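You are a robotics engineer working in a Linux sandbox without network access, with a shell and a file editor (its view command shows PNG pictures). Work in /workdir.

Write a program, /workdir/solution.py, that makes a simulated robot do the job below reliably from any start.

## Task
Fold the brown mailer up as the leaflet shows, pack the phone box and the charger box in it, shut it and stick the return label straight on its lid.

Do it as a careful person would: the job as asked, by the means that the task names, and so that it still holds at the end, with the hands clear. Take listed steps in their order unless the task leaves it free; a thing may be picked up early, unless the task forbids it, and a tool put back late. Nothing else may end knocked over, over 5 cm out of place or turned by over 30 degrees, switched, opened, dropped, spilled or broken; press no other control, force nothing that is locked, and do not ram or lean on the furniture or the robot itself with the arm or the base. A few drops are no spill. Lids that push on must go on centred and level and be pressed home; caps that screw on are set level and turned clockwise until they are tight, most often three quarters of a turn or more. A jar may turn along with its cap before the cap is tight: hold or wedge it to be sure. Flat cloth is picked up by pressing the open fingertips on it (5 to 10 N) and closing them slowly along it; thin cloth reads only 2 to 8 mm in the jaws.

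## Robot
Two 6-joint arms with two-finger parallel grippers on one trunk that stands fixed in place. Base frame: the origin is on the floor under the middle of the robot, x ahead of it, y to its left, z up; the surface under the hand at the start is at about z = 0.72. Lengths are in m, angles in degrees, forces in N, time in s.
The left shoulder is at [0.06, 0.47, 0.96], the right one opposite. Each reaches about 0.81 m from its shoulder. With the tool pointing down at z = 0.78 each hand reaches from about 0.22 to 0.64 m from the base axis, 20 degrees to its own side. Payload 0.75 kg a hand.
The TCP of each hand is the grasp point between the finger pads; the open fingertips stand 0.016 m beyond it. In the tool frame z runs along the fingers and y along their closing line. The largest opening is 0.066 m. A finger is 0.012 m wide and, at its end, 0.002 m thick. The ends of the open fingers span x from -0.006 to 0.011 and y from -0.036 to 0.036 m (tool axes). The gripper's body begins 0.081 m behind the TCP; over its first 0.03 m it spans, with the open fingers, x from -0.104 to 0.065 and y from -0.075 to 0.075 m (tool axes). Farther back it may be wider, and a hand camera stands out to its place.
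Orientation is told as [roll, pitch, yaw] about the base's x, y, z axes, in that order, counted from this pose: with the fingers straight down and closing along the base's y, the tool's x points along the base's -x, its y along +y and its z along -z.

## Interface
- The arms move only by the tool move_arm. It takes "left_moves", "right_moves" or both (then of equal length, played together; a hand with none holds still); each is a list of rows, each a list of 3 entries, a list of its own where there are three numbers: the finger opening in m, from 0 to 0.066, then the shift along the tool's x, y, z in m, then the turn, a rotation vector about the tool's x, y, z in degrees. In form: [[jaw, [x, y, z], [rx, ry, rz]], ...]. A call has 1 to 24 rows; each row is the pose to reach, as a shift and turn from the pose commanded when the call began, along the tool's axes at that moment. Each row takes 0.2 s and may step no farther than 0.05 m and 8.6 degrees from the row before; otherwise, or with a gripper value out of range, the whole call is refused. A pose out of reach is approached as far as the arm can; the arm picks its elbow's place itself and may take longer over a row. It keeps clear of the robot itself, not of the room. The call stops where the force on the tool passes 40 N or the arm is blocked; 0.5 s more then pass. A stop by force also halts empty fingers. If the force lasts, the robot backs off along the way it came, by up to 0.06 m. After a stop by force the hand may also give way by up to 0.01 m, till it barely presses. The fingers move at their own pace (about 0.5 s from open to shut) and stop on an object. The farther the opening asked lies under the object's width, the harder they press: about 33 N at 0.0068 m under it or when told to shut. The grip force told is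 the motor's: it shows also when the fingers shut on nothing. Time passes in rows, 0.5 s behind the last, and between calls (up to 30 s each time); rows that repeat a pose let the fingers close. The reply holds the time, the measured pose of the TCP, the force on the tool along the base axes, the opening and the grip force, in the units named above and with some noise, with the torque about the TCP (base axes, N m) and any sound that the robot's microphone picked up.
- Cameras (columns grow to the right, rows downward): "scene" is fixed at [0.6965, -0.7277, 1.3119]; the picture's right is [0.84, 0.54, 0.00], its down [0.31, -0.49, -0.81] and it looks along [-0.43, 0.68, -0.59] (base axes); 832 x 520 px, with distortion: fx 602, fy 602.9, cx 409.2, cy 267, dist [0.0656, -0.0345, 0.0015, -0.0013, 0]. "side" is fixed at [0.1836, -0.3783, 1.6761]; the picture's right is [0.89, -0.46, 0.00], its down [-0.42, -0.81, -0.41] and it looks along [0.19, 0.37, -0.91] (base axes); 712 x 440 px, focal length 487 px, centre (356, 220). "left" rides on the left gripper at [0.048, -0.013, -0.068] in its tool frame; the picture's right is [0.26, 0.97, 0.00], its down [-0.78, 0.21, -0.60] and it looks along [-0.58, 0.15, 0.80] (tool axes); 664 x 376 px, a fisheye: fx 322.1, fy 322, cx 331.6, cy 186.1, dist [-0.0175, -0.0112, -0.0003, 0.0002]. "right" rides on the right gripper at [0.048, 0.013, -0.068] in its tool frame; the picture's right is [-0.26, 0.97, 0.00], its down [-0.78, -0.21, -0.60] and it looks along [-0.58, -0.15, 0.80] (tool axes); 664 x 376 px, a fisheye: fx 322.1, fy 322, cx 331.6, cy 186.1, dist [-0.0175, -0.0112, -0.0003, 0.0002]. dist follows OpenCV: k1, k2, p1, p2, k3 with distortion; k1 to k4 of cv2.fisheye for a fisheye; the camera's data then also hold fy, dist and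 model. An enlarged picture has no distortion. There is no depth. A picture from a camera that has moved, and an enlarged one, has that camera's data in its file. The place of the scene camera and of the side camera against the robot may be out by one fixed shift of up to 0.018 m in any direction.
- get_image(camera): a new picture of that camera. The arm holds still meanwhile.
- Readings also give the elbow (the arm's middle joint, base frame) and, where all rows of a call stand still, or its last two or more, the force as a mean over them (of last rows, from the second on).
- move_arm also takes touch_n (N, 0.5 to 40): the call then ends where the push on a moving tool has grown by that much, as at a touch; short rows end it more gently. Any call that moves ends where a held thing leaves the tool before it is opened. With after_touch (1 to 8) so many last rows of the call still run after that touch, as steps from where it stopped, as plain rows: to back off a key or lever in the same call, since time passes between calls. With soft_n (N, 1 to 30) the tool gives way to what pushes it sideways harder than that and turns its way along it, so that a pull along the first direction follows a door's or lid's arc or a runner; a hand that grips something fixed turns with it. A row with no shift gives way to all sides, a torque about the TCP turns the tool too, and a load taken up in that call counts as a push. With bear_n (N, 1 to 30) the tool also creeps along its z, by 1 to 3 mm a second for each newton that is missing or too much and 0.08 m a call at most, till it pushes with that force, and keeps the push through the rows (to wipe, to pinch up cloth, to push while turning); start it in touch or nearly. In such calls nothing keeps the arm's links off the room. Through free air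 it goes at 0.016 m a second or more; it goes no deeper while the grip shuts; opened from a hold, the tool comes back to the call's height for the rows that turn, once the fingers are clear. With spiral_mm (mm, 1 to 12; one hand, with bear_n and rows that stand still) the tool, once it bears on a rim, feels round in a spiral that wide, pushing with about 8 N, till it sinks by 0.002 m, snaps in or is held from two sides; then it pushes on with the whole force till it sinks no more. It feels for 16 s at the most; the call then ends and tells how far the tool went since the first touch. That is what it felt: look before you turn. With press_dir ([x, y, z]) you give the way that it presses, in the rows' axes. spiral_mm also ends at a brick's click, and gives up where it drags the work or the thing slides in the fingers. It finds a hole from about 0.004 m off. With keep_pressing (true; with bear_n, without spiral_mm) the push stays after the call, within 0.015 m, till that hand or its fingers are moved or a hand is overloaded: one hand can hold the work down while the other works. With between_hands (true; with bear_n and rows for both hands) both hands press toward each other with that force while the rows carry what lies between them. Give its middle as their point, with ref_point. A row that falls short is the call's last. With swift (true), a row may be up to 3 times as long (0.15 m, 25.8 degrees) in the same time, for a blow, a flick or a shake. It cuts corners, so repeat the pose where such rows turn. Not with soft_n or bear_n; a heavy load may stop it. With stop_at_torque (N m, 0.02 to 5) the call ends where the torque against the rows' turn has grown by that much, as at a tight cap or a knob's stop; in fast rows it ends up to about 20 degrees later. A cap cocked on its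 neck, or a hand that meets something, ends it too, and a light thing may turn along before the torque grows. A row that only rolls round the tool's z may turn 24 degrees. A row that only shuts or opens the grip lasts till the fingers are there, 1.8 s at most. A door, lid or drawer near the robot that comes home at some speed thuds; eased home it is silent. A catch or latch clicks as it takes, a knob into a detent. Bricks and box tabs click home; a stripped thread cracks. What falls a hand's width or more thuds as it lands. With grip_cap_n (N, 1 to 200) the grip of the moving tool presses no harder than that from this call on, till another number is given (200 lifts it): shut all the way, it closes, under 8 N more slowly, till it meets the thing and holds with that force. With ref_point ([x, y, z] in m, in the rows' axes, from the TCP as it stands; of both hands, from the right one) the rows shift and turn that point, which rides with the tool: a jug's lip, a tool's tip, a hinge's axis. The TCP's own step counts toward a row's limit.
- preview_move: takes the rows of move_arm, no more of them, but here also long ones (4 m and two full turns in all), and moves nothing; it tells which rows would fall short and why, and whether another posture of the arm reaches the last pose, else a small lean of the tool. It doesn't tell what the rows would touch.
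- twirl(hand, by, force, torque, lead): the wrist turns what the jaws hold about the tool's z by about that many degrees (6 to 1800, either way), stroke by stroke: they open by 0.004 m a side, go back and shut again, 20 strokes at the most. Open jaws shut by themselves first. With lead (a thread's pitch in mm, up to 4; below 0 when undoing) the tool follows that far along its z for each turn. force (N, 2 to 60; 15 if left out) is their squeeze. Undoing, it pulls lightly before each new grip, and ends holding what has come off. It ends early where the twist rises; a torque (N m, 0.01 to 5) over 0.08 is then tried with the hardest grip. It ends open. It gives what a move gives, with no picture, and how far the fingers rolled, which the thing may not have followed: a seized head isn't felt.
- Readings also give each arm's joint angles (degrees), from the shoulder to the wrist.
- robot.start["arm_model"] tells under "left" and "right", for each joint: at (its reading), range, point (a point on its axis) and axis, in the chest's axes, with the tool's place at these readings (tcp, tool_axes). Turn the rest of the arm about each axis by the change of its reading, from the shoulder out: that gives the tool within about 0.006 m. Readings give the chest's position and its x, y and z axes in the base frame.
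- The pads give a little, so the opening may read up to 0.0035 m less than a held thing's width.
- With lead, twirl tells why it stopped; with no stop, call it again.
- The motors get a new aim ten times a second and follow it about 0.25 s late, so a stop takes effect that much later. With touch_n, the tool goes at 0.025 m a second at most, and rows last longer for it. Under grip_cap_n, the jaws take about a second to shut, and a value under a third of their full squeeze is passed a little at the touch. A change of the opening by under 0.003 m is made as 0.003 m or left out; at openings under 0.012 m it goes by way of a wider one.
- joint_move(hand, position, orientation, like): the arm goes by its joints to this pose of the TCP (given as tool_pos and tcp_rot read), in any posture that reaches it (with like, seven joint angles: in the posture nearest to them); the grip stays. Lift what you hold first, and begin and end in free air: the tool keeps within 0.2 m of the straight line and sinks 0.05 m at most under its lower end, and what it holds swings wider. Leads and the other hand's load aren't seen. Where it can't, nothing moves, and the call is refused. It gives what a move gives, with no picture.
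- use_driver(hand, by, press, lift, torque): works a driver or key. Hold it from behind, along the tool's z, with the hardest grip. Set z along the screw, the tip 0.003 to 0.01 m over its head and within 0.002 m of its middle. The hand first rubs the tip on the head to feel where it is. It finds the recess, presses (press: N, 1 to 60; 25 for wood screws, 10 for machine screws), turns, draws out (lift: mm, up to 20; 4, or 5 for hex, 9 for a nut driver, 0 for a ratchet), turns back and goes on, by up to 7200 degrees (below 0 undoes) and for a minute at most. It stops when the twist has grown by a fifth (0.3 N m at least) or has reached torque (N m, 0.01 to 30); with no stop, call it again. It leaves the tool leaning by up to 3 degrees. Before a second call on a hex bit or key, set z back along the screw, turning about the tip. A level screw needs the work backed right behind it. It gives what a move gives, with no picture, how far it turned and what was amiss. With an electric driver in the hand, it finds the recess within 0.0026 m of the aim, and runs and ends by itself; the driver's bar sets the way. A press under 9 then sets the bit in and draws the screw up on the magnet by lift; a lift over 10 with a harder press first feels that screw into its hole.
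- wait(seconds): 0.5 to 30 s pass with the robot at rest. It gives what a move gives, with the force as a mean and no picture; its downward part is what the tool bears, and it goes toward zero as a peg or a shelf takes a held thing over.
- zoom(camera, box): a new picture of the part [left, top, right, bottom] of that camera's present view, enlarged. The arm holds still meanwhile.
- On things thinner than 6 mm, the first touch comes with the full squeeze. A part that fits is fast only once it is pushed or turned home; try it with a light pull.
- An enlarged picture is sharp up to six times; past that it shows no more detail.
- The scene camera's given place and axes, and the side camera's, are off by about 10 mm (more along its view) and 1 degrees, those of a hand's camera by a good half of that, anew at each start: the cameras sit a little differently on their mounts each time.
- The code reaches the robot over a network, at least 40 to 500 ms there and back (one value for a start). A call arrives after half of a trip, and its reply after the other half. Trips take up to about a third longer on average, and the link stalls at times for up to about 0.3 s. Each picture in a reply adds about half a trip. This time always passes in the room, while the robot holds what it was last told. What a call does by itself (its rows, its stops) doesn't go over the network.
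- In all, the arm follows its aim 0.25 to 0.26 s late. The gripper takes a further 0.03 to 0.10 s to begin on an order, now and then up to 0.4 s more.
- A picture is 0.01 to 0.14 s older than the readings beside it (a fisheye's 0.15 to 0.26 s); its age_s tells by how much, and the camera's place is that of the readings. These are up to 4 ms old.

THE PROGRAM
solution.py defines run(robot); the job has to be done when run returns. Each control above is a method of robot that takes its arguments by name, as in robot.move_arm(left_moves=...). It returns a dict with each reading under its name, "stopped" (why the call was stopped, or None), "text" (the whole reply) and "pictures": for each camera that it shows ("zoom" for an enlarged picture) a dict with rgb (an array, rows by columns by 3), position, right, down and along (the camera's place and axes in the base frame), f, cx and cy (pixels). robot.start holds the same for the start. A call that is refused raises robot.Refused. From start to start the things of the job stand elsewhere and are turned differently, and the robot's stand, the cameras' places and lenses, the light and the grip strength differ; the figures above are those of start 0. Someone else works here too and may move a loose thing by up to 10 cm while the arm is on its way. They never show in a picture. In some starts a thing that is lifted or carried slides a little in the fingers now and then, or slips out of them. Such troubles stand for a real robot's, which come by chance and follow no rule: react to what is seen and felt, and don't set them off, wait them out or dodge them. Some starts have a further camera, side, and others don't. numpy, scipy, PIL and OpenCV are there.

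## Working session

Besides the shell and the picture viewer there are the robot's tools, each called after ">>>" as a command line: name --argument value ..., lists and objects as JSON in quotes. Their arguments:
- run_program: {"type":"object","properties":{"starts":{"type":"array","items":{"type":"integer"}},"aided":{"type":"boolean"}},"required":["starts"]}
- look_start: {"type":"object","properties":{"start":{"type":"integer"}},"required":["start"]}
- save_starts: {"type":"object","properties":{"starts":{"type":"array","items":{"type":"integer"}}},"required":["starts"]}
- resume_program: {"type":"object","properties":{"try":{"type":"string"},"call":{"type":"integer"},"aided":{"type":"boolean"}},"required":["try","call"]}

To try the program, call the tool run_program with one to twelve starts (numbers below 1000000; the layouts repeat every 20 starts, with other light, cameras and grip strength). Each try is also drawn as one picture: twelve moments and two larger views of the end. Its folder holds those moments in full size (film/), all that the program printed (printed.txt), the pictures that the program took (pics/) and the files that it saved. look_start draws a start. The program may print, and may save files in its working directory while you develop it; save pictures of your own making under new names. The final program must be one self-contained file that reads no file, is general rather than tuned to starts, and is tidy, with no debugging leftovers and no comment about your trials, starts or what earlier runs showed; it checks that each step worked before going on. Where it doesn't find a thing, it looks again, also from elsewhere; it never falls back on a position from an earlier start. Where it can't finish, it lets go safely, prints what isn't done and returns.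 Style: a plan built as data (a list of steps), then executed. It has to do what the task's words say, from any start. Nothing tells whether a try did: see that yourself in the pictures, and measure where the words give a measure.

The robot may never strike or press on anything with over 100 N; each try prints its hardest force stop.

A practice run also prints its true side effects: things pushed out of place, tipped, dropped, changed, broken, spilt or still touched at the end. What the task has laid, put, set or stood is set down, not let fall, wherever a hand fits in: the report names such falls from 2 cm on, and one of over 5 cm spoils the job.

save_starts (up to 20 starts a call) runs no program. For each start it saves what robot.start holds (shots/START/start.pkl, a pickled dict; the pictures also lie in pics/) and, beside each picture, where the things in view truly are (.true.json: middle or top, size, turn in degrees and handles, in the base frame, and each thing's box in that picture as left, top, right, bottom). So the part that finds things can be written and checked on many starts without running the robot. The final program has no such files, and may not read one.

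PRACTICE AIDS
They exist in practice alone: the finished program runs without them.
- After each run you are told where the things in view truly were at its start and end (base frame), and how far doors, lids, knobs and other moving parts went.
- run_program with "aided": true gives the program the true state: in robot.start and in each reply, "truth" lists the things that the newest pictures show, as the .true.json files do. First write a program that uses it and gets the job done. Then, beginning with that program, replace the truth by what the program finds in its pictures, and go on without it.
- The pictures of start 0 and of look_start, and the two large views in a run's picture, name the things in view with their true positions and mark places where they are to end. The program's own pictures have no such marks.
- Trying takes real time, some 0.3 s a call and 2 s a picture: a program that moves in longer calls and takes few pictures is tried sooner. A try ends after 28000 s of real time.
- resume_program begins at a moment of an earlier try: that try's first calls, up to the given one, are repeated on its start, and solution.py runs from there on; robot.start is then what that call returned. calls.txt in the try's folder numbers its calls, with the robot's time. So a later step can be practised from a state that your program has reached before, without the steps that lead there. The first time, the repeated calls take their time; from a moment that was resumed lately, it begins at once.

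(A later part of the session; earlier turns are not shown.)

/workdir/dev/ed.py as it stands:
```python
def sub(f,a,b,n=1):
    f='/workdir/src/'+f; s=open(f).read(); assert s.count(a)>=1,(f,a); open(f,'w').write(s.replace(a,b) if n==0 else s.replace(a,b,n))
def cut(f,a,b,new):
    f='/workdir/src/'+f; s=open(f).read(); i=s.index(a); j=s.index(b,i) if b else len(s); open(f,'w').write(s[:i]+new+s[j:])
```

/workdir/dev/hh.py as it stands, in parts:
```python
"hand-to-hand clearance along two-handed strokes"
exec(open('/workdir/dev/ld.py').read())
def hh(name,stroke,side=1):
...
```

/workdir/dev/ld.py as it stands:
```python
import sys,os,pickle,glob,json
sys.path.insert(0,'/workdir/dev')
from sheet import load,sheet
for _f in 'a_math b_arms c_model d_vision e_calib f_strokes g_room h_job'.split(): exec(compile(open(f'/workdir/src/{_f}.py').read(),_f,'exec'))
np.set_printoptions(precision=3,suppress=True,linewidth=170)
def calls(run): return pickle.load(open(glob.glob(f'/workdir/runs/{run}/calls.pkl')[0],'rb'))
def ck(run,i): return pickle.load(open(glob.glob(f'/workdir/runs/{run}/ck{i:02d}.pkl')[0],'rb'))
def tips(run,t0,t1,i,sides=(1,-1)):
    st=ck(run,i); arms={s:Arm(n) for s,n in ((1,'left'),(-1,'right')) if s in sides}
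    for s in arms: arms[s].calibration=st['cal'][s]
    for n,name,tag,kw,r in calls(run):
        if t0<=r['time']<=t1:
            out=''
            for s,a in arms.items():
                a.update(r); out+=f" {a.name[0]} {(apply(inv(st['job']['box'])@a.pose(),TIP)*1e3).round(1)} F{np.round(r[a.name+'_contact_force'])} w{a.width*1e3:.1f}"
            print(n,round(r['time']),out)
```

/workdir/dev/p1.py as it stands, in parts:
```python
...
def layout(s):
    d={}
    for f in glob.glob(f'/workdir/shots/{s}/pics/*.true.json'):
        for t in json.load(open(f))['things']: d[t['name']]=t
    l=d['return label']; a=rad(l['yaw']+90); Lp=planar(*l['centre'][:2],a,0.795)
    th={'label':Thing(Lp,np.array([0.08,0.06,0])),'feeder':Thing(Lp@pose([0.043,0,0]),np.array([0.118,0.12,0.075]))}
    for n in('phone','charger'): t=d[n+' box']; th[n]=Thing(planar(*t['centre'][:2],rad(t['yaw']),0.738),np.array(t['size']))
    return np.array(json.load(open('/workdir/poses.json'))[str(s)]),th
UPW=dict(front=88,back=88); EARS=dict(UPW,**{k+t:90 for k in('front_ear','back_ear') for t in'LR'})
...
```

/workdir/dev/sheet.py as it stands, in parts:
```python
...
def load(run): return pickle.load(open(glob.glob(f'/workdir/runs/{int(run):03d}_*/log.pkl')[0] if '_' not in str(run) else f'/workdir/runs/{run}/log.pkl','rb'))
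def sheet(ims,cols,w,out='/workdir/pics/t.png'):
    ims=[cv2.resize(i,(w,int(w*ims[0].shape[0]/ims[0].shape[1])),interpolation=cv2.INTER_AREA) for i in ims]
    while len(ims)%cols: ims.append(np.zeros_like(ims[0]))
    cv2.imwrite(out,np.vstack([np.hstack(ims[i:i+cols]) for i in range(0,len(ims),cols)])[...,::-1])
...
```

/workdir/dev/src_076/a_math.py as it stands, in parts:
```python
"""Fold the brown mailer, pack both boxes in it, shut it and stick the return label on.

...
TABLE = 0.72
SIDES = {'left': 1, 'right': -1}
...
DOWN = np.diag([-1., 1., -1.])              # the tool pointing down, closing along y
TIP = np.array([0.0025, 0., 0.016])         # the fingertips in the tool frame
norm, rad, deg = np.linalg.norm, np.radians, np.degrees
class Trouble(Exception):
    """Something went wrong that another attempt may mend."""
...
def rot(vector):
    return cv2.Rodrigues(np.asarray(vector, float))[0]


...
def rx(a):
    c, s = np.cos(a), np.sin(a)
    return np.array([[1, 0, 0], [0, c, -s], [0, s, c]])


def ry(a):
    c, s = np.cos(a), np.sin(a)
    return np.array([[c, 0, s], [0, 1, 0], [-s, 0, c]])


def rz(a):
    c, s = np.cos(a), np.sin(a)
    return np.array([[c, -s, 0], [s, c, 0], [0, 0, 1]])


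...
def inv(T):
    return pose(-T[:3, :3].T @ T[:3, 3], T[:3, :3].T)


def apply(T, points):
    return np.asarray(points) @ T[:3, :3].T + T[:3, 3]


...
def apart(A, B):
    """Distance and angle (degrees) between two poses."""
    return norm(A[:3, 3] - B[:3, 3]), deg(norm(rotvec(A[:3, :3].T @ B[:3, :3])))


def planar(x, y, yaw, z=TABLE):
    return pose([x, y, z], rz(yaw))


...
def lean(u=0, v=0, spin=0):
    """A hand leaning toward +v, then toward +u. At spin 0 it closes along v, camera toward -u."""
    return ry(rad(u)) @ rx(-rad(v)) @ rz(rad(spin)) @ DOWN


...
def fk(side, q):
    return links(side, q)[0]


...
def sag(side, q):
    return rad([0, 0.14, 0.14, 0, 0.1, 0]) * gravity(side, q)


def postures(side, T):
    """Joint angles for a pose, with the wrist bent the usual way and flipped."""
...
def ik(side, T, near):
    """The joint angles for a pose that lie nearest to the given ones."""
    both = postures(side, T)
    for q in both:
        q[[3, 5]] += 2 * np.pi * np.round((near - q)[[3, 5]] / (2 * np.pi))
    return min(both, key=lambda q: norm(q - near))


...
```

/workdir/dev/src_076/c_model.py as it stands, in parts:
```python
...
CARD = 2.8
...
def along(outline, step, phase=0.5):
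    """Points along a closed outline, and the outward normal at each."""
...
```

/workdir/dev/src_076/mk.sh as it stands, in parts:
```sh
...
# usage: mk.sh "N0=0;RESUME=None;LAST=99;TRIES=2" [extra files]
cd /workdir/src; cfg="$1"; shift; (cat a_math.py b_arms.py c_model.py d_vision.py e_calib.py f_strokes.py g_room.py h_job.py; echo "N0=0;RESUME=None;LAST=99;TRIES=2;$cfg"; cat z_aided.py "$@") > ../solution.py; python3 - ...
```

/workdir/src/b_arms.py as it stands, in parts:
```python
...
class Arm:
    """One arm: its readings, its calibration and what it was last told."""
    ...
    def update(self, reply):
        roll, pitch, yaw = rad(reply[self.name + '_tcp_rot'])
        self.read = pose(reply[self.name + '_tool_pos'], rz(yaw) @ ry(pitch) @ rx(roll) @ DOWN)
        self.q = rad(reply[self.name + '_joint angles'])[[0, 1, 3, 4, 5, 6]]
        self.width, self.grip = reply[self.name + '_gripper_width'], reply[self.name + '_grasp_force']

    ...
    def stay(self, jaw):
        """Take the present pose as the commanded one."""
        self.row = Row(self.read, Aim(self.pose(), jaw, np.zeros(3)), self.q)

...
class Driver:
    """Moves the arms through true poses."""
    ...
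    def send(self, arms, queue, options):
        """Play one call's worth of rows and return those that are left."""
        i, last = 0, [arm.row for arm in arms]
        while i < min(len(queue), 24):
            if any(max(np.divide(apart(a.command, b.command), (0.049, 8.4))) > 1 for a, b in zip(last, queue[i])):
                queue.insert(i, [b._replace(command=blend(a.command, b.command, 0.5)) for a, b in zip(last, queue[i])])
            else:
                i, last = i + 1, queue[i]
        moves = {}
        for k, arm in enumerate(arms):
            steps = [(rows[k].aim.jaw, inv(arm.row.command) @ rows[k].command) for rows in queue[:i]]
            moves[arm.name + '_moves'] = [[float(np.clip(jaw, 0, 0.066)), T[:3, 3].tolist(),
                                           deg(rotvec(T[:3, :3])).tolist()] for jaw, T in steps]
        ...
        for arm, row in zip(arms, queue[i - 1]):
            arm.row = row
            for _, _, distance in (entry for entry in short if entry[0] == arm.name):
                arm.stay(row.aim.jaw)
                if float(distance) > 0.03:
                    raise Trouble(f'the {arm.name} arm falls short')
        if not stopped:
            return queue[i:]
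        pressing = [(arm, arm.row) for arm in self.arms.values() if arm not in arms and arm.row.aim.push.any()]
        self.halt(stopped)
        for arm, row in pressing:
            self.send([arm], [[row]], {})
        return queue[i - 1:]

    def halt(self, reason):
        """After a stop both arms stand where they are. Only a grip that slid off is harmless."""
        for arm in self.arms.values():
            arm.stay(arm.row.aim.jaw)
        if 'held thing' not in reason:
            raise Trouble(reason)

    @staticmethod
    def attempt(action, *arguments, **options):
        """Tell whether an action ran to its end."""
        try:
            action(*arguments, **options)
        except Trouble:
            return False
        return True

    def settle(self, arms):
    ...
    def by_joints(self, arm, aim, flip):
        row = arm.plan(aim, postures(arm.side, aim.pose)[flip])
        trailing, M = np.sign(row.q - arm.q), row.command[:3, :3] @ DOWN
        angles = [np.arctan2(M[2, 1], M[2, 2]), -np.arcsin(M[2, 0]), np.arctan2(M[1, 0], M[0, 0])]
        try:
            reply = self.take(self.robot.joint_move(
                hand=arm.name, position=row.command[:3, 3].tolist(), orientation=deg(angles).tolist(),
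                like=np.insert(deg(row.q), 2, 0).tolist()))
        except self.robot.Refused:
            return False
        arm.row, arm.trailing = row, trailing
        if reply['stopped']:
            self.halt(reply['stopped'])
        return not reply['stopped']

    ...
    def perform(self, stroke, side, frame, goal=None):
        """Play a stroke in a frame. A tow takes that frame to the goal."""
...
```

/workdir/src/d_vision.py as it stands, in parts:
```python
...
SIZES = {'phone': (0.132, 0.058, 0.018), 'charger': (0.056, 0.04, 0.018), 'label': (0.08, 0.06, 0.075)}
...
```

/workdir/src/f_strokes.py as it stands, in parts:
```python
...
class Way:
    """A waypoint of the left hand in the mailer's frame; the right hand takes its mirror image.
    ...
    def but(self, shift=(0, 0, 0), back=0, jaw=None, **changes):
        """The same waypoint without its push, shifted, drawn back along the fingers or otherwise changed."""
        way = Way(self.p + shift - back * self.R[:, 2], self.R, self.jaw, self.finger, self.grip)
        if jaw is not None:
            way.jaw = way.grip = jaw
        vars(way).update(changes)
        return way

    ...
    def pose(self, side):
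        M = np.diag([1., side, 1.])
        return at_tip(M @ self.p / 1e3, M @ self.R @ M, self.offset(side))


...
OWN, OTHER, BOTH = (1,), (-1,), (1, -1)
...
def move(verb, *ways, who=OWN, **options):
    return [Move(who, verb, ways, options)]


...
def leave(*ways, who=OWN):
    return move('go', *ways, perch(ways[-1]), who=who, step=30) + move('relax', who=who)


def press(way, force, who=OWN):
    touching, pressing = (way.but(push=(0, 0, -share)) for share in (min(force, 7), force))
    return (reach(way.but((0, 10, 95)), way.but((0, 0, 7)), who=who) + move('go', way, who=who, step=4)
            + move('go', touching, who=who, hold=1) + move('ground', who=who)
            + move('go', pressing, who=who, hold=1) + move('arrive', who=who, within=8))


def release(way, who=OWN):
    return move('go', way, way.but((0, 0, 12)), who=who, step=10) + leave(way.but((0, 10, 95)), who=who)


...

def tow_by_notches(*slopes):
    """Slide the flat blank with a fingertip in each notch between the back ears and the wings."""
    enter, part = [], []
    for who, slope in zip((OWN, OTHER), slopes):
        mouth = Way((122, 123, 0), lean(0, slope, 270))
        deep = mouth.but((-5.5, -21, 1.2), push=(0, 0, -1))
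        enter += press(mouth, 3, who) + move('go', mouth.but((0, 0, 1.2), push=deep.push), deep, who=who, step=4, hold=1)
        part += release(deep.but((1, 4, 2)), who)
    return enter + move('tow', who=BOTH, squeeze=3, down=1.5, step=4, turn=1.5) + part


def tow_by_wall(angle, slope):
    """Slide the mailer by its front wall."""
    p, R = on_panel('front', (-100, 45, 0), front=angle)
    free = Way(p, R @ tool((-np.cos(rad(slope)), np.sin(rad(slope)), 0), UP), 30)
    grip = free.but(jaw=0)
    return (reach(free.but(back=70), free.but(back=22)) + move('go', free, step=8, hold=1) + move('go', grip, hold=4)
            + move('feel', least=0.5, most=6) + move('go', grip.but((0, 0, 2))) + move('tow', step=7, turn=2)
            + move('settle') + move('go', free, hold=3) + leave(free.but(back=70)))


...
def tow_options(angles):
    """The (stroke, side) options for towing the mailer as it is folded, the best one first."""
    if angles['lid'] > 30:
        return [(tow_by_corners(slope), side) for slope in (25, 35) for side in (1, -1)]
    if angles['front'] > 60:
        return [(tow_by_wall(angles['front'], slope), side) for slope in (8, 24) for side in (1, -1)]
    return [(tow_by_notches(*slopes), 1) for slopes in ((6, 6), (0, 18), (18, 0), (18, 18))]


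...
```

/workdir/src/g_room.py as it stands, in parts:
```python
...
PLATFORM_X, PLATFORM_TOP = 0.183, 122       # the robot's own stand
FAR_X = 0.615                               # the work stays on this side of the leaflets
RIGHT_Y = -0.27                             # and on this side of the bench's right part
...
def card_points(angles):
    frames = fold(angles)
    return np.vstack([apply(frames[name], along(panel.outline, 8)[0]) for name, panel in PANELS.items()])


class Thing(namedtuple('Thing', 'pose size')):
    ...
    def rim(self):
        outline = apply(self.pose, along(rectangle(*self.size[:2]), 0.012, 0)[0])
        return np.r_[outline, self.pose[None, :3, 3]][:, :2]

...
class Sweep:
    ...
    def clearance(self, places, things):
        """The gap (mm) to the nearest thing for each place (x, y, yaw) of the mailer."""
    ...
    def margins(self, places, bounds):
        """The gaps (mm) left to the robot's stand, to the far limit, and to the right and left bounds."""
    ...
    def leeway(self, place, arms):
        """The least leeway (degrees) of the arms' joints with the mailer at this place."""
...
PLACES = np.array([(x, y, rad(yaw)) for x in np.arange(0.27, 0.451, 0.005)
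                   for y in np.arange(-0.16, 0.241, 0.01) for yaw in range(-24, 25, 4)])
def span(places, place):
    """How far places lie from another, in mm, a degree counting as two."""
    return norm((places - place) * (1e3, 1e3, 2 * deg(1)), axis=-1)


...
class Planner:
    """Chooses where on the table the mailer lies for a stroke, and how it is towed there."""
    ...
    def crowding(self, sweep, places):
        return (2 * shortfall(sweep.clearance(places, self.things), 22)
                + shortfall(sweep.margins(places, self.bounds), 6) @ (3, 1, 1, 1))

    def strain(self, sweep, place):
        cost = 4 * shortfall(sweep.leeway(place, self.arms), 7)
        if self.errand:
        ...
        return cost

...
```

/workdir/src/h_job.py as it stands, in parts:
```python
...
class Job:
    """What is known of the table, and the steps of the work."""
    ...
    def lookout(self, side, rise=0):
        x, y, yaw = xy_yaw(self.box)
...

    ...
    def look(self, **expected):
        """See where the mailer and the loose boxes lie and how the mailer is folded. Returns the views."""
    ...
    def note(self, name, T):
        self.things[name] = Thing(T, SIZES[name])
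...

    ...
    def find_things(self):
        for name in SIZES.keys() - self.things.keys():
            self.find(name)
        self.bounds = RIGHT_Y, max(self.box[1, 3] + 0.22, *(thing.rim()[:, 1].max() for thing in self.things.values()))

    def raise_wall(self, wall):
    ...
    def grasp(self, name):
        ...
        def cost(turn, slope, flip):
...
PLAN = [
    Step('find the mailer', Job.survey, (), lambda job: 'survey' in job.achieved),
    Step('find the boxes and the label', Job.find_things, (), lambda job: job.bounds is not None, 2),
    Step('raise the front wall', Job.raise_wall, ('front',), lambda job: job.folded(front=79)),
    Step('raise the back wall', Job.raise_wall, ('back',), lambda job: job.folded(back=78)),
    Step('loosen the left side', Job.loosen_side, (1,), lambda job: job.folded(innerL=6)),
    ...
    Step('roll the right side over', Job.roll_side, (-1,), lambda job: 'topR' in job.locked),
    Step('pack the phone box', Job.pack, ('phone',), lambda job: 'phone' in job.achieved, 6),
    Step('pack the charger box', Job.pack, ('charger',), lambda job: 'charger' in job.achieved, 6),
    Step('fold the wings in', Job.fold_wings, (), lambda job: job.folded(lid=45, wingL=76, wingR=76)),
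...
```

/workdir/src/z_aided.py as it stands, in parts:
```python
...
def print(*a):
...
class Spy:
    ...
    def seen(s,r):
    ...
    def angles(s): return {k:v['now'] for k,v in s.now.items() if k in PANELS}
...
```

```bash
cd /workdir; sed -n 66,90p dev/steps.py | cut -c1-260; for r in 025 032 033 035 040; do echo == $r; grep -i -A3 drag runs/${r}_*/printed.txt | cut -c1-220 | head -9; done; sed -n 1,40p dev/e9.py | cut -c1-220
```

```text
    o.lift(); follow(b)
def seat(s):
    s.press(SEAT,25); look(s.b,s.n,f'seat {s.tip()}'); s.lift(); look(s.b,s.n,'seated')
def flat(T,z): return pose([T[0,3],T[1,3],z],rz(np.arctan2(T[1,0]-T[0,1],T[0,0]+T[1,1])))
def drag(L,R,goal,w=W((-22,65,3),lean(0,12,205))):
    b=L.b; L.press(w,7); R.press(w,7); B0=cmd=b.B; tips=lambda:np.array([app(s.h.T,TIP)[:2] for s in(L,R)]); P=tips()
    for k in range(4):
        cmd=flat(blend(np.eye(4),goal@inv(b.B),0.9 if k else 1)@cmd,B0[2,3])
        b.move(**{s.n:cmd@w.pose(s.g) for s in(L,R)},step=0.008,turn=3,hold=1)
        Q=tips(); a,c=P[0]-P[1],Q[0]-Q[1]; Rz=rz(np.arctan2(c[1],c[0])-np.arctan2(a[1],a[0])); b.B=pose(np.r_[Q.mean(0),0]-Rz@np.r_[P.mean(0),0],Rz)@B0; e=inv(goal)@b.B
        print('drag',(e[:2,3]*1e3).round(1),deg(logr(e[:3,:3])[2]).round(1))
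        if norm(e[:2,3])<0.003 and abs(logr(e[:3,:3])[2])<0.03: break
    for s in(L,R): s.h.trim=np.zeros(6)
    b.move(**{s.n:s.pose(w) for s in(L,R)}); L.lift(); R.lift()
def both(L,R,*way,**kw):
    b=L.b
    for s in(L,R): s.h.at=way[-1].off(s.g); s.at=way[-1]
    b.way=(L,way); r=b.move(**{s.n:[(s.pose(w),w.cmd/1e3,None if w.push is None else b.B[:3,:3]@s.M@np.asarray(w.push,float)) for w in way] for s in(L,R)},**kw); b.way=None
    for w in way: b.ang.update({k.replace('L',t):a for k,a in w.ang.items() for t in'LR'})
    return r
def pick(s,p,yaw,across):
    b=s.b; h=s.h; v=np.r_[p[:2]-[0.06,0.47*s.g],0]; az=np.arctan2(v[1],v[0]); yaw=az+(yaw-az+np.pi/2)%np.pi-np.pi/2
    for tilt in range(0,24,2):
        R=rot(np.cross(unit(v),UP)*rad(tilt))@rz(yaw)@R0; T=at_tip([p[0],p[1],TABLE+0.004+0.033*abs(R[2,1])],R); up=pose(0.11*UP-0.02*unit(v))@T
        if all(h.to_read(X,best_q(h,X))[2]==0 and best_q(h,X)[2]>0.45 for X in(T,up)): break
== 025
dragged  | moved [7.4 6.5] 5.8
[0.3774 0.0465 0.7211]
== 032
drag [8.4 7.4] 0.6
drag [0.  2.9] 0.1
dragged  | moved [ 9.6 -3.6] 5.0
[0.3476 0.0493 0.7211] [0.     0.     5.1211]
pinch 0.0578 3.2 [-86.1  86.6   3.8] [-85.4 146.4   1.6]
  up 0.0554 4.5
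== 033
drag [ 3.7 -1.9] 3.6
y: f(robot,st)
         ~^^^^^^^^^^
  File "solution.py", line 458, in run
    drag(L,R,pose([0.338,0.05,b.B[2,3]])); look(b,'left','dragged'); follow(b); print(b.B[:3,3],deg(logr(b.B[:3,:3])))
    ~~~~^^^^^^^^^^^^^^^^^^^^^^^^^^^^^^^^^
  File "solution.py", line 449, in drag
    b.move(**{s.n:cmd@w.pose(s.g) for s in(L,R)},step=0.008,turn=3,hold=1)
    ~~~~~~^^^^^^^^^^^^^^^^^^^^^^^^^^^^^^^^^^^^^^^^^^^^^^^^^^^^^^^^^^^^^^^^
== 035
drag [ 3.2 -0.2] 1.7
drag [ 1.1 -0.3] 1.2
dragged front_earL=3 front_earR=-2 back_earL=3 | moved [2.2 2.8] 0.6
[0.3412 0.0526 0.7211] [0.     0.     1.8689]
pinch 0.0636 5.7 [-21.7 158.9   3.3] [-21.9 224.4   1.1]
  up 0.0622 6.9
== 040
drag [ 4.4 -1.4] 3.5
drag [0.  0.8] 1.8
drag [-0.9  1. ] 1.2
dragged  | moved [6.2 0.3] 1.3
pinch 0.064 5.9 [-19.8 157.6   3.3] [-19.2 223.6   1. ]
  up 0.0624 4.7
inner innerL=12 | moved [ 1.1 -1.8] 0.4
def run(robot):
    b=Bot(robot); h=b.h['left']; first=True
    def ok(T,jaw):
        global last
        Ci=inv(h.cmd); rows=[[jaw,(Ci@X)[:3,3].tolist(),deg(logr((Ci@X)[:3,:3])).tolist()] for X in(pose([0.36,T[1,3],T[2,3]+0.02],T[:3,:3]),T)]
        last=robot.preview_move(left_moves=rows)['text']; return 'short' not in last
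    for name,R,jaw,y,z in(('spin0',lean(0,0,0),0,0.15,0.73),('spin0 y0',lean(0,0,0),0,0.0,0.73),('spin0 hi',lean(0,0,0),0,0.15,0.78),('spin0 hi2',lean(0,0,0),0,0.15,0.80),('spin170',lean(0,0,200),0,0.15,0.73),('spin170hi
        lo,hi=0.1,0.36; txt=''
        for _ in range(8):
            m=(lo+hi)/2
            if ok(at_tip([m,y,z],R),jaw): hi=m
            else: lo=m; txt=last
        print(name,y,z,round(hi,4),txt[-230:].replace('\n',' ') if first or 'robot' not in txt else ''); first=False
```

```bash
cd /workdir/dev; cp -r ../src src_081; cat > /tmp/e.py <<'EOF'
import sys; sys.path.insert(0,'/workdir/dev')
from ed import *
sub('g_room.py','along(panel.outline, 8)[0])','along(panel.outline, 3.5)[0])')
sub('h_job.py',"""        self.bounds = RIGHT_Y, max(self.box[1, 3] + 0.22, *(thing.rim()[:, 1].max() for thing in self.things.values()))
""","""        left = max(self.box[1, 3] + 0.22, *(thing.rim()[:, 1].max() for thing in self.things.values()))
        self.bounds = min(RIGHT_Y, self.things['label'].pose[1, 3] - 0.015), left
""")
cut('b_arms.py',"        pressing = [(arm, arm.row)","    @staticmethod\n    def attempt",'''        holders = [(arm, arm.row.aim) for arm in self.arms.values() if arm not in arms and arm.row.aim.push.any()]
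        self.halt()
        for arm, aim in holders:
            self.move({arm: [aim._replace(push=0.85 * aim.push)]})
        if 'held thing' in stopped or any(arm.name in stopped for arm, _ in holders):
            return queue[i - 1:]
        raise Trouble(stopped)

    def halt(self):
        """After a stop both arms stand where they are."""
        for arm in self.arms.values():
            arm.stay(arm.row.aim.jaw)

''')
sub('b_arms.py','''        """Play one call's worth of rows and return those that are left."""''','''        """Play one call's worth of rows and return those that are left.

        The rows go on after a grip has slid off, or after a jolt to the hand that holds the work down.
        """''')
sub('b_arms.py','''            self.halt(reply['stopped'])
        return not reply['stopped']''','''            self.halt()
            if 'held thing' not in reply['stopped']:
                raise Trouble(reply['stopped'])
        return not reply['stopped']''')
cut('f_strokes.py','def tow_by_notches','def tow_by_wall','''def tow_by_pressing(u, v, *slopes):
    """Slide the flat blank under the fingertips of both hands."""
    enter, part = [], []
    for who, slope in zip((OWN, OTHER), slopes):
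        way = Way((u, v, CARD), lean(0, slope, 270))
        enter += press(way, 7, who)
        part += move('go', way, way.but((0, 0, 12)), who=who, step=10) + leave(way.but((0, 10, 95)), who=who)
    return enter + move('tow', who=BOTH, step=5, turn=1.5) + part


''')
sub('f_strokes.py',"    return [(tow_by_notches(*slopes), 1) for slopes in ((6, 6), (0, 18), (18, 0), (18, 18))]","    return [(tow_by_pressing(*point, *slopes), 1) for point in ((85, 120), (30, 125), (170, 110))\n            for slopes in ((8, 8), (0, 22), (22, 0), (22, 22))]")
sub('f_strokes.py',"        part += move('go', way, way.but((0, 0, 12)), who=who, step=10) + leave(way.but((0, 10, 95)), who=who)\n","        part += release(way, who)\n")
EOF
python3 /tmp/e.py; cat > fake.py <<'EOF'
"a perfect robot with a scripted mailer, to catch plain bugs and to see the plans"
import sys,os,json,glob,time,traceback
exec(open('/workdir/dev/ld.py').read())
class Refused(Exception): pass
class Fake:
    Refused=Refused
    def __init__(s): s.q={n:postures(g,pose([0.38,0.17*g,0.96],DOWN))[0] for n,g in SIDES.items()}; s.T={n:fk(g,s.q[n]) for n,g in SIDES.items()}; s.w={n:0.066 for n in SIDES}; s.t=0; s.held=0.003; s.start=s.wait(0)
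    def wait(s,seconds):
        s.t+=seconds; r=dict(time=s.t,text='',stopped=None)
        for n,g in SIDES.items():
            q=s.q[n]+sag(g,s.q[n]); T=fk(g,q); M=T[:3,:3]@DOWN
            r.update({n+'_tool_pos':T[:3,3],n+'_tcp_rot':deg([np.arctan2(M[2,1],M[2,2]),-np.arcsin(M[2,0]),np.arctan2(M[1,0],M[0,0])]),n+'_joint angles':np.insert(deg(q),2,0),n+'_gripper_width':s.w[n] or s.held,n+'_grasp_force':0})
        return r
    def move_arm(s,**kw):
        for n,g in SIDES.items():
            rows=kw.get(n+'_moves'); T0=s.T[n]
            for j,p,r in rows or[]:
                T=T0@pose(p,rot(rad(r))); d,a=apart(T,s.T[n]); assert d<0.05 and a<8.6 and len(rows)<=24
                s.T[n]=T; s.q[n]=ik(g,T,s.q[n]); s.w[n]=j; k=len(rows)
        return s.wait(0.2*k+0.8)
    def joint_move(s,hand,position,orientation,like):
        a=rad(orientation); s.T[hand]=pose(position,rz(a[2])@ry(a[1])@rx(a[0])@DOWN); s.q[hand]=ik(SIDES[hand],s.T[hand],rad(like)[[0,1,3,4,5,6]]); return s.wait(3)
def layout(s):
    d={}
    for f in glob.glob(f'/workdir/shots/{s}/pics/*.true.json'):
        for t in json.load(open(f))['things']: d[t['name']]=t
    th={n:planar(*d[k]['centre'][:2],rad(d[k]['yaw']+(90 if n=='label' else 0)),TABLE+SIZES[n][2]) for n,k in(('phone','phone box'),('charger','charger box'),('label','return label'))}
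    return json.load(open('/workdir/poses.json'))[str(s)],th
EFFECT=[{},{},dict(front=88),dict(back=88),dict(innerL=14),dict(innerR=14),dict(front_earR=90,back_earR=90),dict(front_earL=90,back_earL=90),dict(outerL=90,topL=90,innerL=90),dict(outerR=90,topR=90,innerR=90),{},{},dict(lid=66,wingL=88,wingR=88),dict(lid=48,tuck=59),dict(lid=74,tuck=99),dict(lid=91,tuck=88),{}]
_best=Planner.best
def best(self,sweeps,tows,now,*a):
    k,place,tow=_best(self,sweeps,tows,now,*a); w=sweeps[k]; cost=self.cost(w,place,a[0])
    if tow is not None: c=self.tow(tows,now,place)[0]; out.append(f'T{tow}'+f'!{c:.0f}'*int(c>10))
    else: out.append(f'[{cost:.0f} o{k} {place[0]*1e3:.0f},{place[1]*1e3:.0f},{deg(place[2]):.0f} g{w.clearance(place[None],self.things)[0]:.0f} m{w.margins(place[None],self.bounds)[0].min():.0f}{"PFRL"[w.margins(place[None],self.bounds)[0].argmin()]} l{w.leeway(place,self.arms):.0f}]' if cost>LIM else '')
    return k,place,tow
Planner.best=best; LIM=int(sys.argv[2]) if len(sys.argv)>2 else 30; LAST=int(sys.argv[3]) if len(sys.argv)>3 else 99
Job.look=lambda self,**k:[self.lookout(g) for g in(1,-1)]; Job.find=lambda self,n:0; Job.sight_box=lambda s,n:s.grasp(n); Job.sight_label=lambda s,h:h
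Driver.do_feel=Driver.do_arrive=Driver.settle=Driver.do_ground=Driver.do_rock=lambda *a,**k:0
def flip(a,b):
    st=[0]
    def f(*_): st[0]^=1; return a if st[0] else b
    return f
Job.is_packed=flip(False,True); _sk=[None,0,0]; Job.label_skew=lambda *a:_sk.append(_sk.pop(0)) or _sk[-1]
def work(self,stroke,side,**ex):
    self.drive.perform(stroke,side,self.box); self.look(); self.angles.update(ex)
Job.work=work
for L in eval(sys.argv[1]):
    f=Fake(); job=Job(f); p,th=layout(L); job.box=planar(*p); out=[]; t0=time.time()
    for n,T in th.items(): job.note(n,T)
    job.find_things()
    for i,step in list(enumerate(PLAN))[2:LAST+1]:
        out.append(f' {i}:')
        try: step.act(job,*step.arguments)
        except Trouble as e: out.append(f'TROUBLE {e} {[(x.name,x.lineno) for x in traceback.extract_tb(e.__traceback__)][1:3]}')
        job.angles.update(EFFECT[i])
    print(f'{L:2d} cpu {time.time()-t0:.0f}',re.sub(r' \d+:(T\d+)*(?= |$)','',''.join(out)),'| tows',''.join(out).count('T'),flush=True)
EOF
cat > fk.sh <<'EOF'
#!/bin/bash
cd /workdir; python3 dev/fake.py "range(0,20,2)" "$@" > /tmp/f0.txt 2>&1 &  python3 dev/fake.py "range(1,20,2)" "$@" > /tmp/f1.txt 2>&1; wait
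cat /tmp/f0.txt /tmp/f1.txt | sort -n
EOF
time ./fk.sh 35
```

```text
 0 cpu 30  10:T0[65 o0 380,50,8 g28 m7P l8] | tows 7
 1 cpu 21  3:T0!61[350 o0 325,0,8 g-13 m6F l6] 6:T0[36 o0 440,40,0 g12 m17F l14] 7:T0[47 o0 345,-100,-24 g32 m13P l0] 8:[38 o0 345,-100,-24 g32 m13P l3] | tows 8
 2 cpu 14  3:T0!28[131 o0 310,0,4 g2 m-2P l7] | tows 7
 3 cpu 20  2:T2!28 6:T0[43 o0 405,170,4 g22 m37F l4] 9:[49 o0 355,30,-8 g8 m2P l10] | tows 5
 4 cpu 15  7:T0[35 o0 385,10,12 g8 m9P l10] | tows 7
 5 cpu 13  | tows 7
 6 cpu 14  | tows 5
 7 cpu 13  | tows 5
 8 cpu 17  3:T0[57 o0 325,20,-12 g2 m6F l4] 6:T0[42 o0 340,90,24 g28 m8P l1] | tows 6
 9 cpu 11  | tows 5
10 cpu 52  11:T0[509 o0 380,-20,20 g78 m6P l-11]TROUBLE a pose is out of the left arm's reach [('pack', 307), ('perform', 251)] | tows 10
11 cpu 14  | tows 6
12 cpu 14  | tows 6
13 cpu 16  6:T0!44[35 o0 335,130,8 g18 m9P l7] 9:T0[73 o0 350,170,24 g24 m18P l-0]TROUBLE a pose is out of the right arm's reach [('roll_side', 221), ('work', 45)] | tows 9
14 cpu 16  | tows 9
15 cpu 14  | tows 6
16 cpu 10  | tows 5
17 cpu 14  3:T0[275 o0 310,-30,0 g2 m2P l-4] 6:T0[50 o0 340,20,24 g2 m8P l9] 7:T0[45 o0 340,-70,-16 g8 m10P l6] 8:[45 o0 340,-70,-16 g8 m10P l6] | tows 7
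18 cpu 20  3:T0!61[376 o3 330,-50,-12 g-13 m1F l15] 6:T0!88[47 o0 340,-20,24 g2 m8P l13] 7:T0!44[78 o0 335,-130,-8 g2 m9P l3] 8:[78 o0 335,-130,-8 g2 m9P l3] 10:T0[64 o0 380,-30,8 g33 m7P l5] | tows 9
19 cpu 13  3:T0[87 o3 330,20,-12 g2 m1F l2] | tows 7
real	3m22.210s
user	5m36.502s
sys	0m10.957s
```

```bash
cd /workdir/dev; cat > top.py <<'EOF'
import sys
src=open('/workdir/dev/fake.py').read(); cases=eval(sys.argv[1]); sys.argv=sys.argv[:1]; exec(src[:src.index('for L in eval')])
ims=[]; _b2=Planner.best; seen=[]
def best2(self,sweeps,tows,now,*a): r=_b2(self,sweeps,tows,now,*a); seen.append((self,sweeps[r[0]],r[1])); return r
Planner.best=best2
for L,K in cases:
    f=Fake(); job=Job(f); p,th=layout(L); job.box=planar(*p); out=[]
    for n,T in th.items(): job.note(n,T)
    job.find_things()
    for i,step in list(enumerate(PLAN))[2:K+1]:
        try: step.act(job,*step.arguments)
        except Trouble: pass
        job.angles.update(EFFECT[i])
    pl,w,place=seen[-1]; im=np.full((280,460,3),255,np.uint8); px=lambda P:np.int32(np.c_[(0.46-P[:,1])*500,(0.7-P[:,0])*500]); B=planar(*place)
    for pts,c in((w.points[w.points[:,2]<84],(255,220,160)),(w.points[w.points[:,2]<27],(255,0,0)),(w.card[w.card[:,2]<27],(120,80,30))):
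        q=px(apply(B,pts/1e3)); q=q[(q[:,0]>=0)&(q[:,0]<460)&(q[:,1]>=0)&(q[:,1]<280)]; im[q[:,1],q[:,0]]=c
    for t in pl.things: cv2.polylines(im,[px(t.rim()[:-1])],True,(0,0,255),2)
    for x in(PLATFORM_X,FAR_X): im[int((0.7-x)*500)]=0
    for y in job.bounds: im[:,np.clip(int((0.46-y)*500),0,459)]=(0,160,0)
    cv2.putText(im,f'{L}:{K}',(3,18),0,0.6,(0,0,0),2); ims.append(im)
sheet(ims,3,460)
EOF
python3 top.py "[(1,3),(17,3),(18,3),(2,3),(19,3),(8,3),(18,7),(13,9),(10,11)]"
```

```text
(no output)
```

View /workdir/pics/t.png

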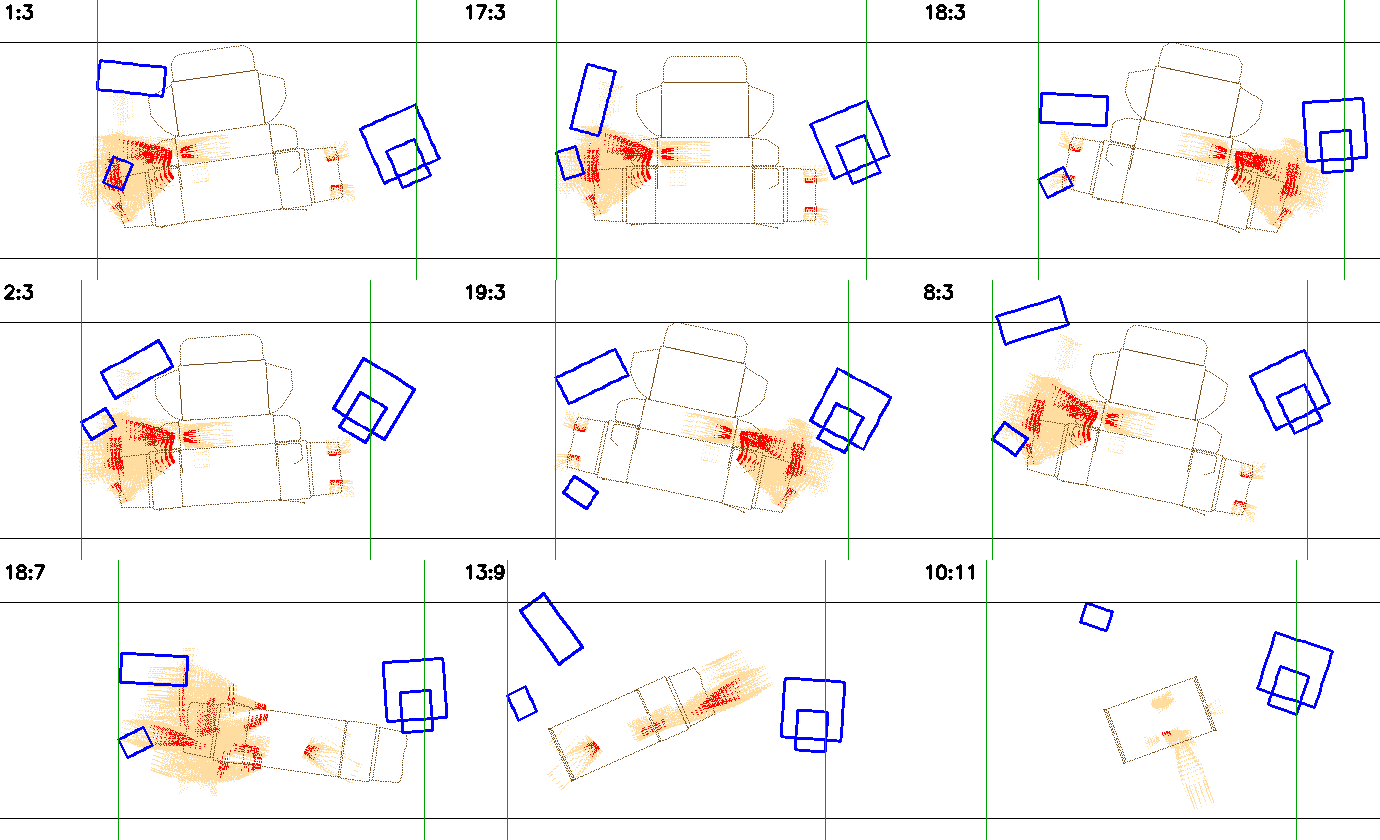

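```bash
cd /workdir/dev; cat > dbg.py <<'EOF'
import sys
src=open('/workdir/dev/fake.py').read(); L,K=eval(sys.argv[1]); sys.argv=sys.argv[:1]; exec(src[:src.index('for L in eval')])
_b2=Planner.best; seen=[]
def best2(self,sweeps,tows,now,*a): r=_b2(self,sweeps,tows,now,*a); seen.append((self,sweeps,r,a,tows,now)); return r
Planner.best=best2
_s=Arm.solve
def solve(self,T,near):
    try: return _s(self,T,near)
    except Trouble: print('unreach',self.name,(apply(inv(job.box)@T,TIP)*1e3).round(),deg(near).round(),deg(ik(self.side,T,near)).round()); raise
Arm.solve=solve
f=Fake(); job=Job(f); p,th=layout(L); job.box=planar(*p); out=[]
for n,T in th.items(): job.note(n,T)
job.find_things()
for i,step in list(enumerate(PLAN))[2:K+1]:
    try: step.act(job,*step.arguments)
    except Trouble: pass
    job.angles.update(EFFECT[i])
pl,sweeps,r,a,tows,now=seen[-1]; w=sweeps[r[0]]
c=pl.crowding(w,PLACES)+0.15*span(PLACES,a[0]); res=[]
for i in np.argsort(c)[:1500:3]: res.append((c[i]+pl.strain(w,PLACES[i]),i))
for v,i in sorted(res)[:30:4]: P=PLACES[i]; print(round(v),P[:2],deg(P[2]).round(),'gap',w.clearance(P[None],pl.things).round(),w.margins(P[None],pl.bounds).round(),'lee',round(w.leeway(P,pl.arms)))
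for hand,flip,poses in w.legs:
    q=postures(hand,planar(*r[1])@poses[0])[flip]; best=(99,)
    for T in poses: q=ik(hand,planar(*r[1])@T,q); best=min(best,(leeway(q),tuple(deg(q).round()),tuple((apply(T,TIP)*1e3).round())))
    print(hand,flip,np.round(best[0]),np.array(best[1]),np.array(best[2]))
EOF
python3 dbg.py "13,9" & python3 dbg.py "10,11" > /tmp/o; wait; cat /tmp/o
```

```text
unreach right [-29. -90.  44.] [  54.   74.   19. -158.  -85.   30.] [  55.   78.   11. -160.  -89.   32.]
47 [0.445 0.02 ] 24.0 gap [18.] [[113.   0.  39. 236.]] lee 3
64 [0.445 0.03 ] 20.0 gap [8.] [[113.  20.  44. 226.]] lee 3
69 [0.45 0.01] 20.0 gap [2.] [[118.  15.  24. 246.]] lee 4
73 [0.35 0.17] 24.0 gap [24.] [[ 18.  95. 189.  86.]] lee 0
90 [0.325 0.15 ] 0.0 gap [4.] [[  7. 231. 153. 106.]] lee 0
110 [0.35 0.15] 24.0 gap [2.] [[ 18.  95. 169. 106.]] lee 0
130 [0.345 0.17 ] 4.0 gap [2.] [[ 23. 201. 172.  86.]] lee -1
143 [0.35 0.17] 0.0 gap [2.] [[ 32. 206. 173.  86.]] lee -1
1 False -0.0 [  44.   27.  129.   75.    5. -166.] [-12.  25.   3.]
-1 True -11.0 [  56.   78.   11. -163.  -90.   33.] [-29. -86.  41.]
-1 False -11.0 [ 61.  66.  11.  -1.  96. -54.] [ -24. -100.  157.]
unreach left [-22.  43. 110.] [ 62.  63.  30. -11. 106.  -7.] [ 62.  72.  11. -12. 115.  -9.]
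509 [ 0.38 -0.02] 20.0 gap [78.] [[  6. 141. 160. 236.]] lee -11
510 [ 0.385 -0.04 ] 20.0 gap [58.] [[ 11. 136. 140. 256.]] lee -11
511 [ 0.38 -0.01] 20.0 gap [88.] [[  6. 141. 170. 226.]] lee -11
528 [ 0.4  -0.05] 16.0 gap [42.] [[ 30. 128. 132. 266.]] lee -11
547 [ 0.405 -0.04 ] 20.0 gap [48.] [[ 31. 116. 140. 256.]] lee -11
553 [0.385 0.01 ] 24.0 gap [99.] [[  8. 130. 189. 206.]] lee -11
564 [ 0.385 -0.03 ] 12.0 gap [71.] [[ 13. 150. 154. 246.]] lee -11
575 [ 0.405 -0.04 ] 16.0 gap [52.] [[ 35. 123. 142. 256.]] lee -11
1 False -11.0 [ 61.  77.  11. -12. 110.  -9.] [ -3. -11.  57.]
1 False 18.0 [ 60.  10. 114. -22.  23.  36.] [-16. 107. 175.]
1 False 19.0 [ 49.  51.  65.  27.  47. -34.] [ 22. -22.  61.]
-1 False 20.0 [  46.    5.  137. -119.   25.  140.] [ -39. -196.  170.]
-1 False 32.0 [ 32.  38.  95.  48.  50. -21.] [-15. -92.  62.]
-1 False 21.0 [  67.   23.  109.  -80.   36. -159.] [-15. -22. 161.]
```

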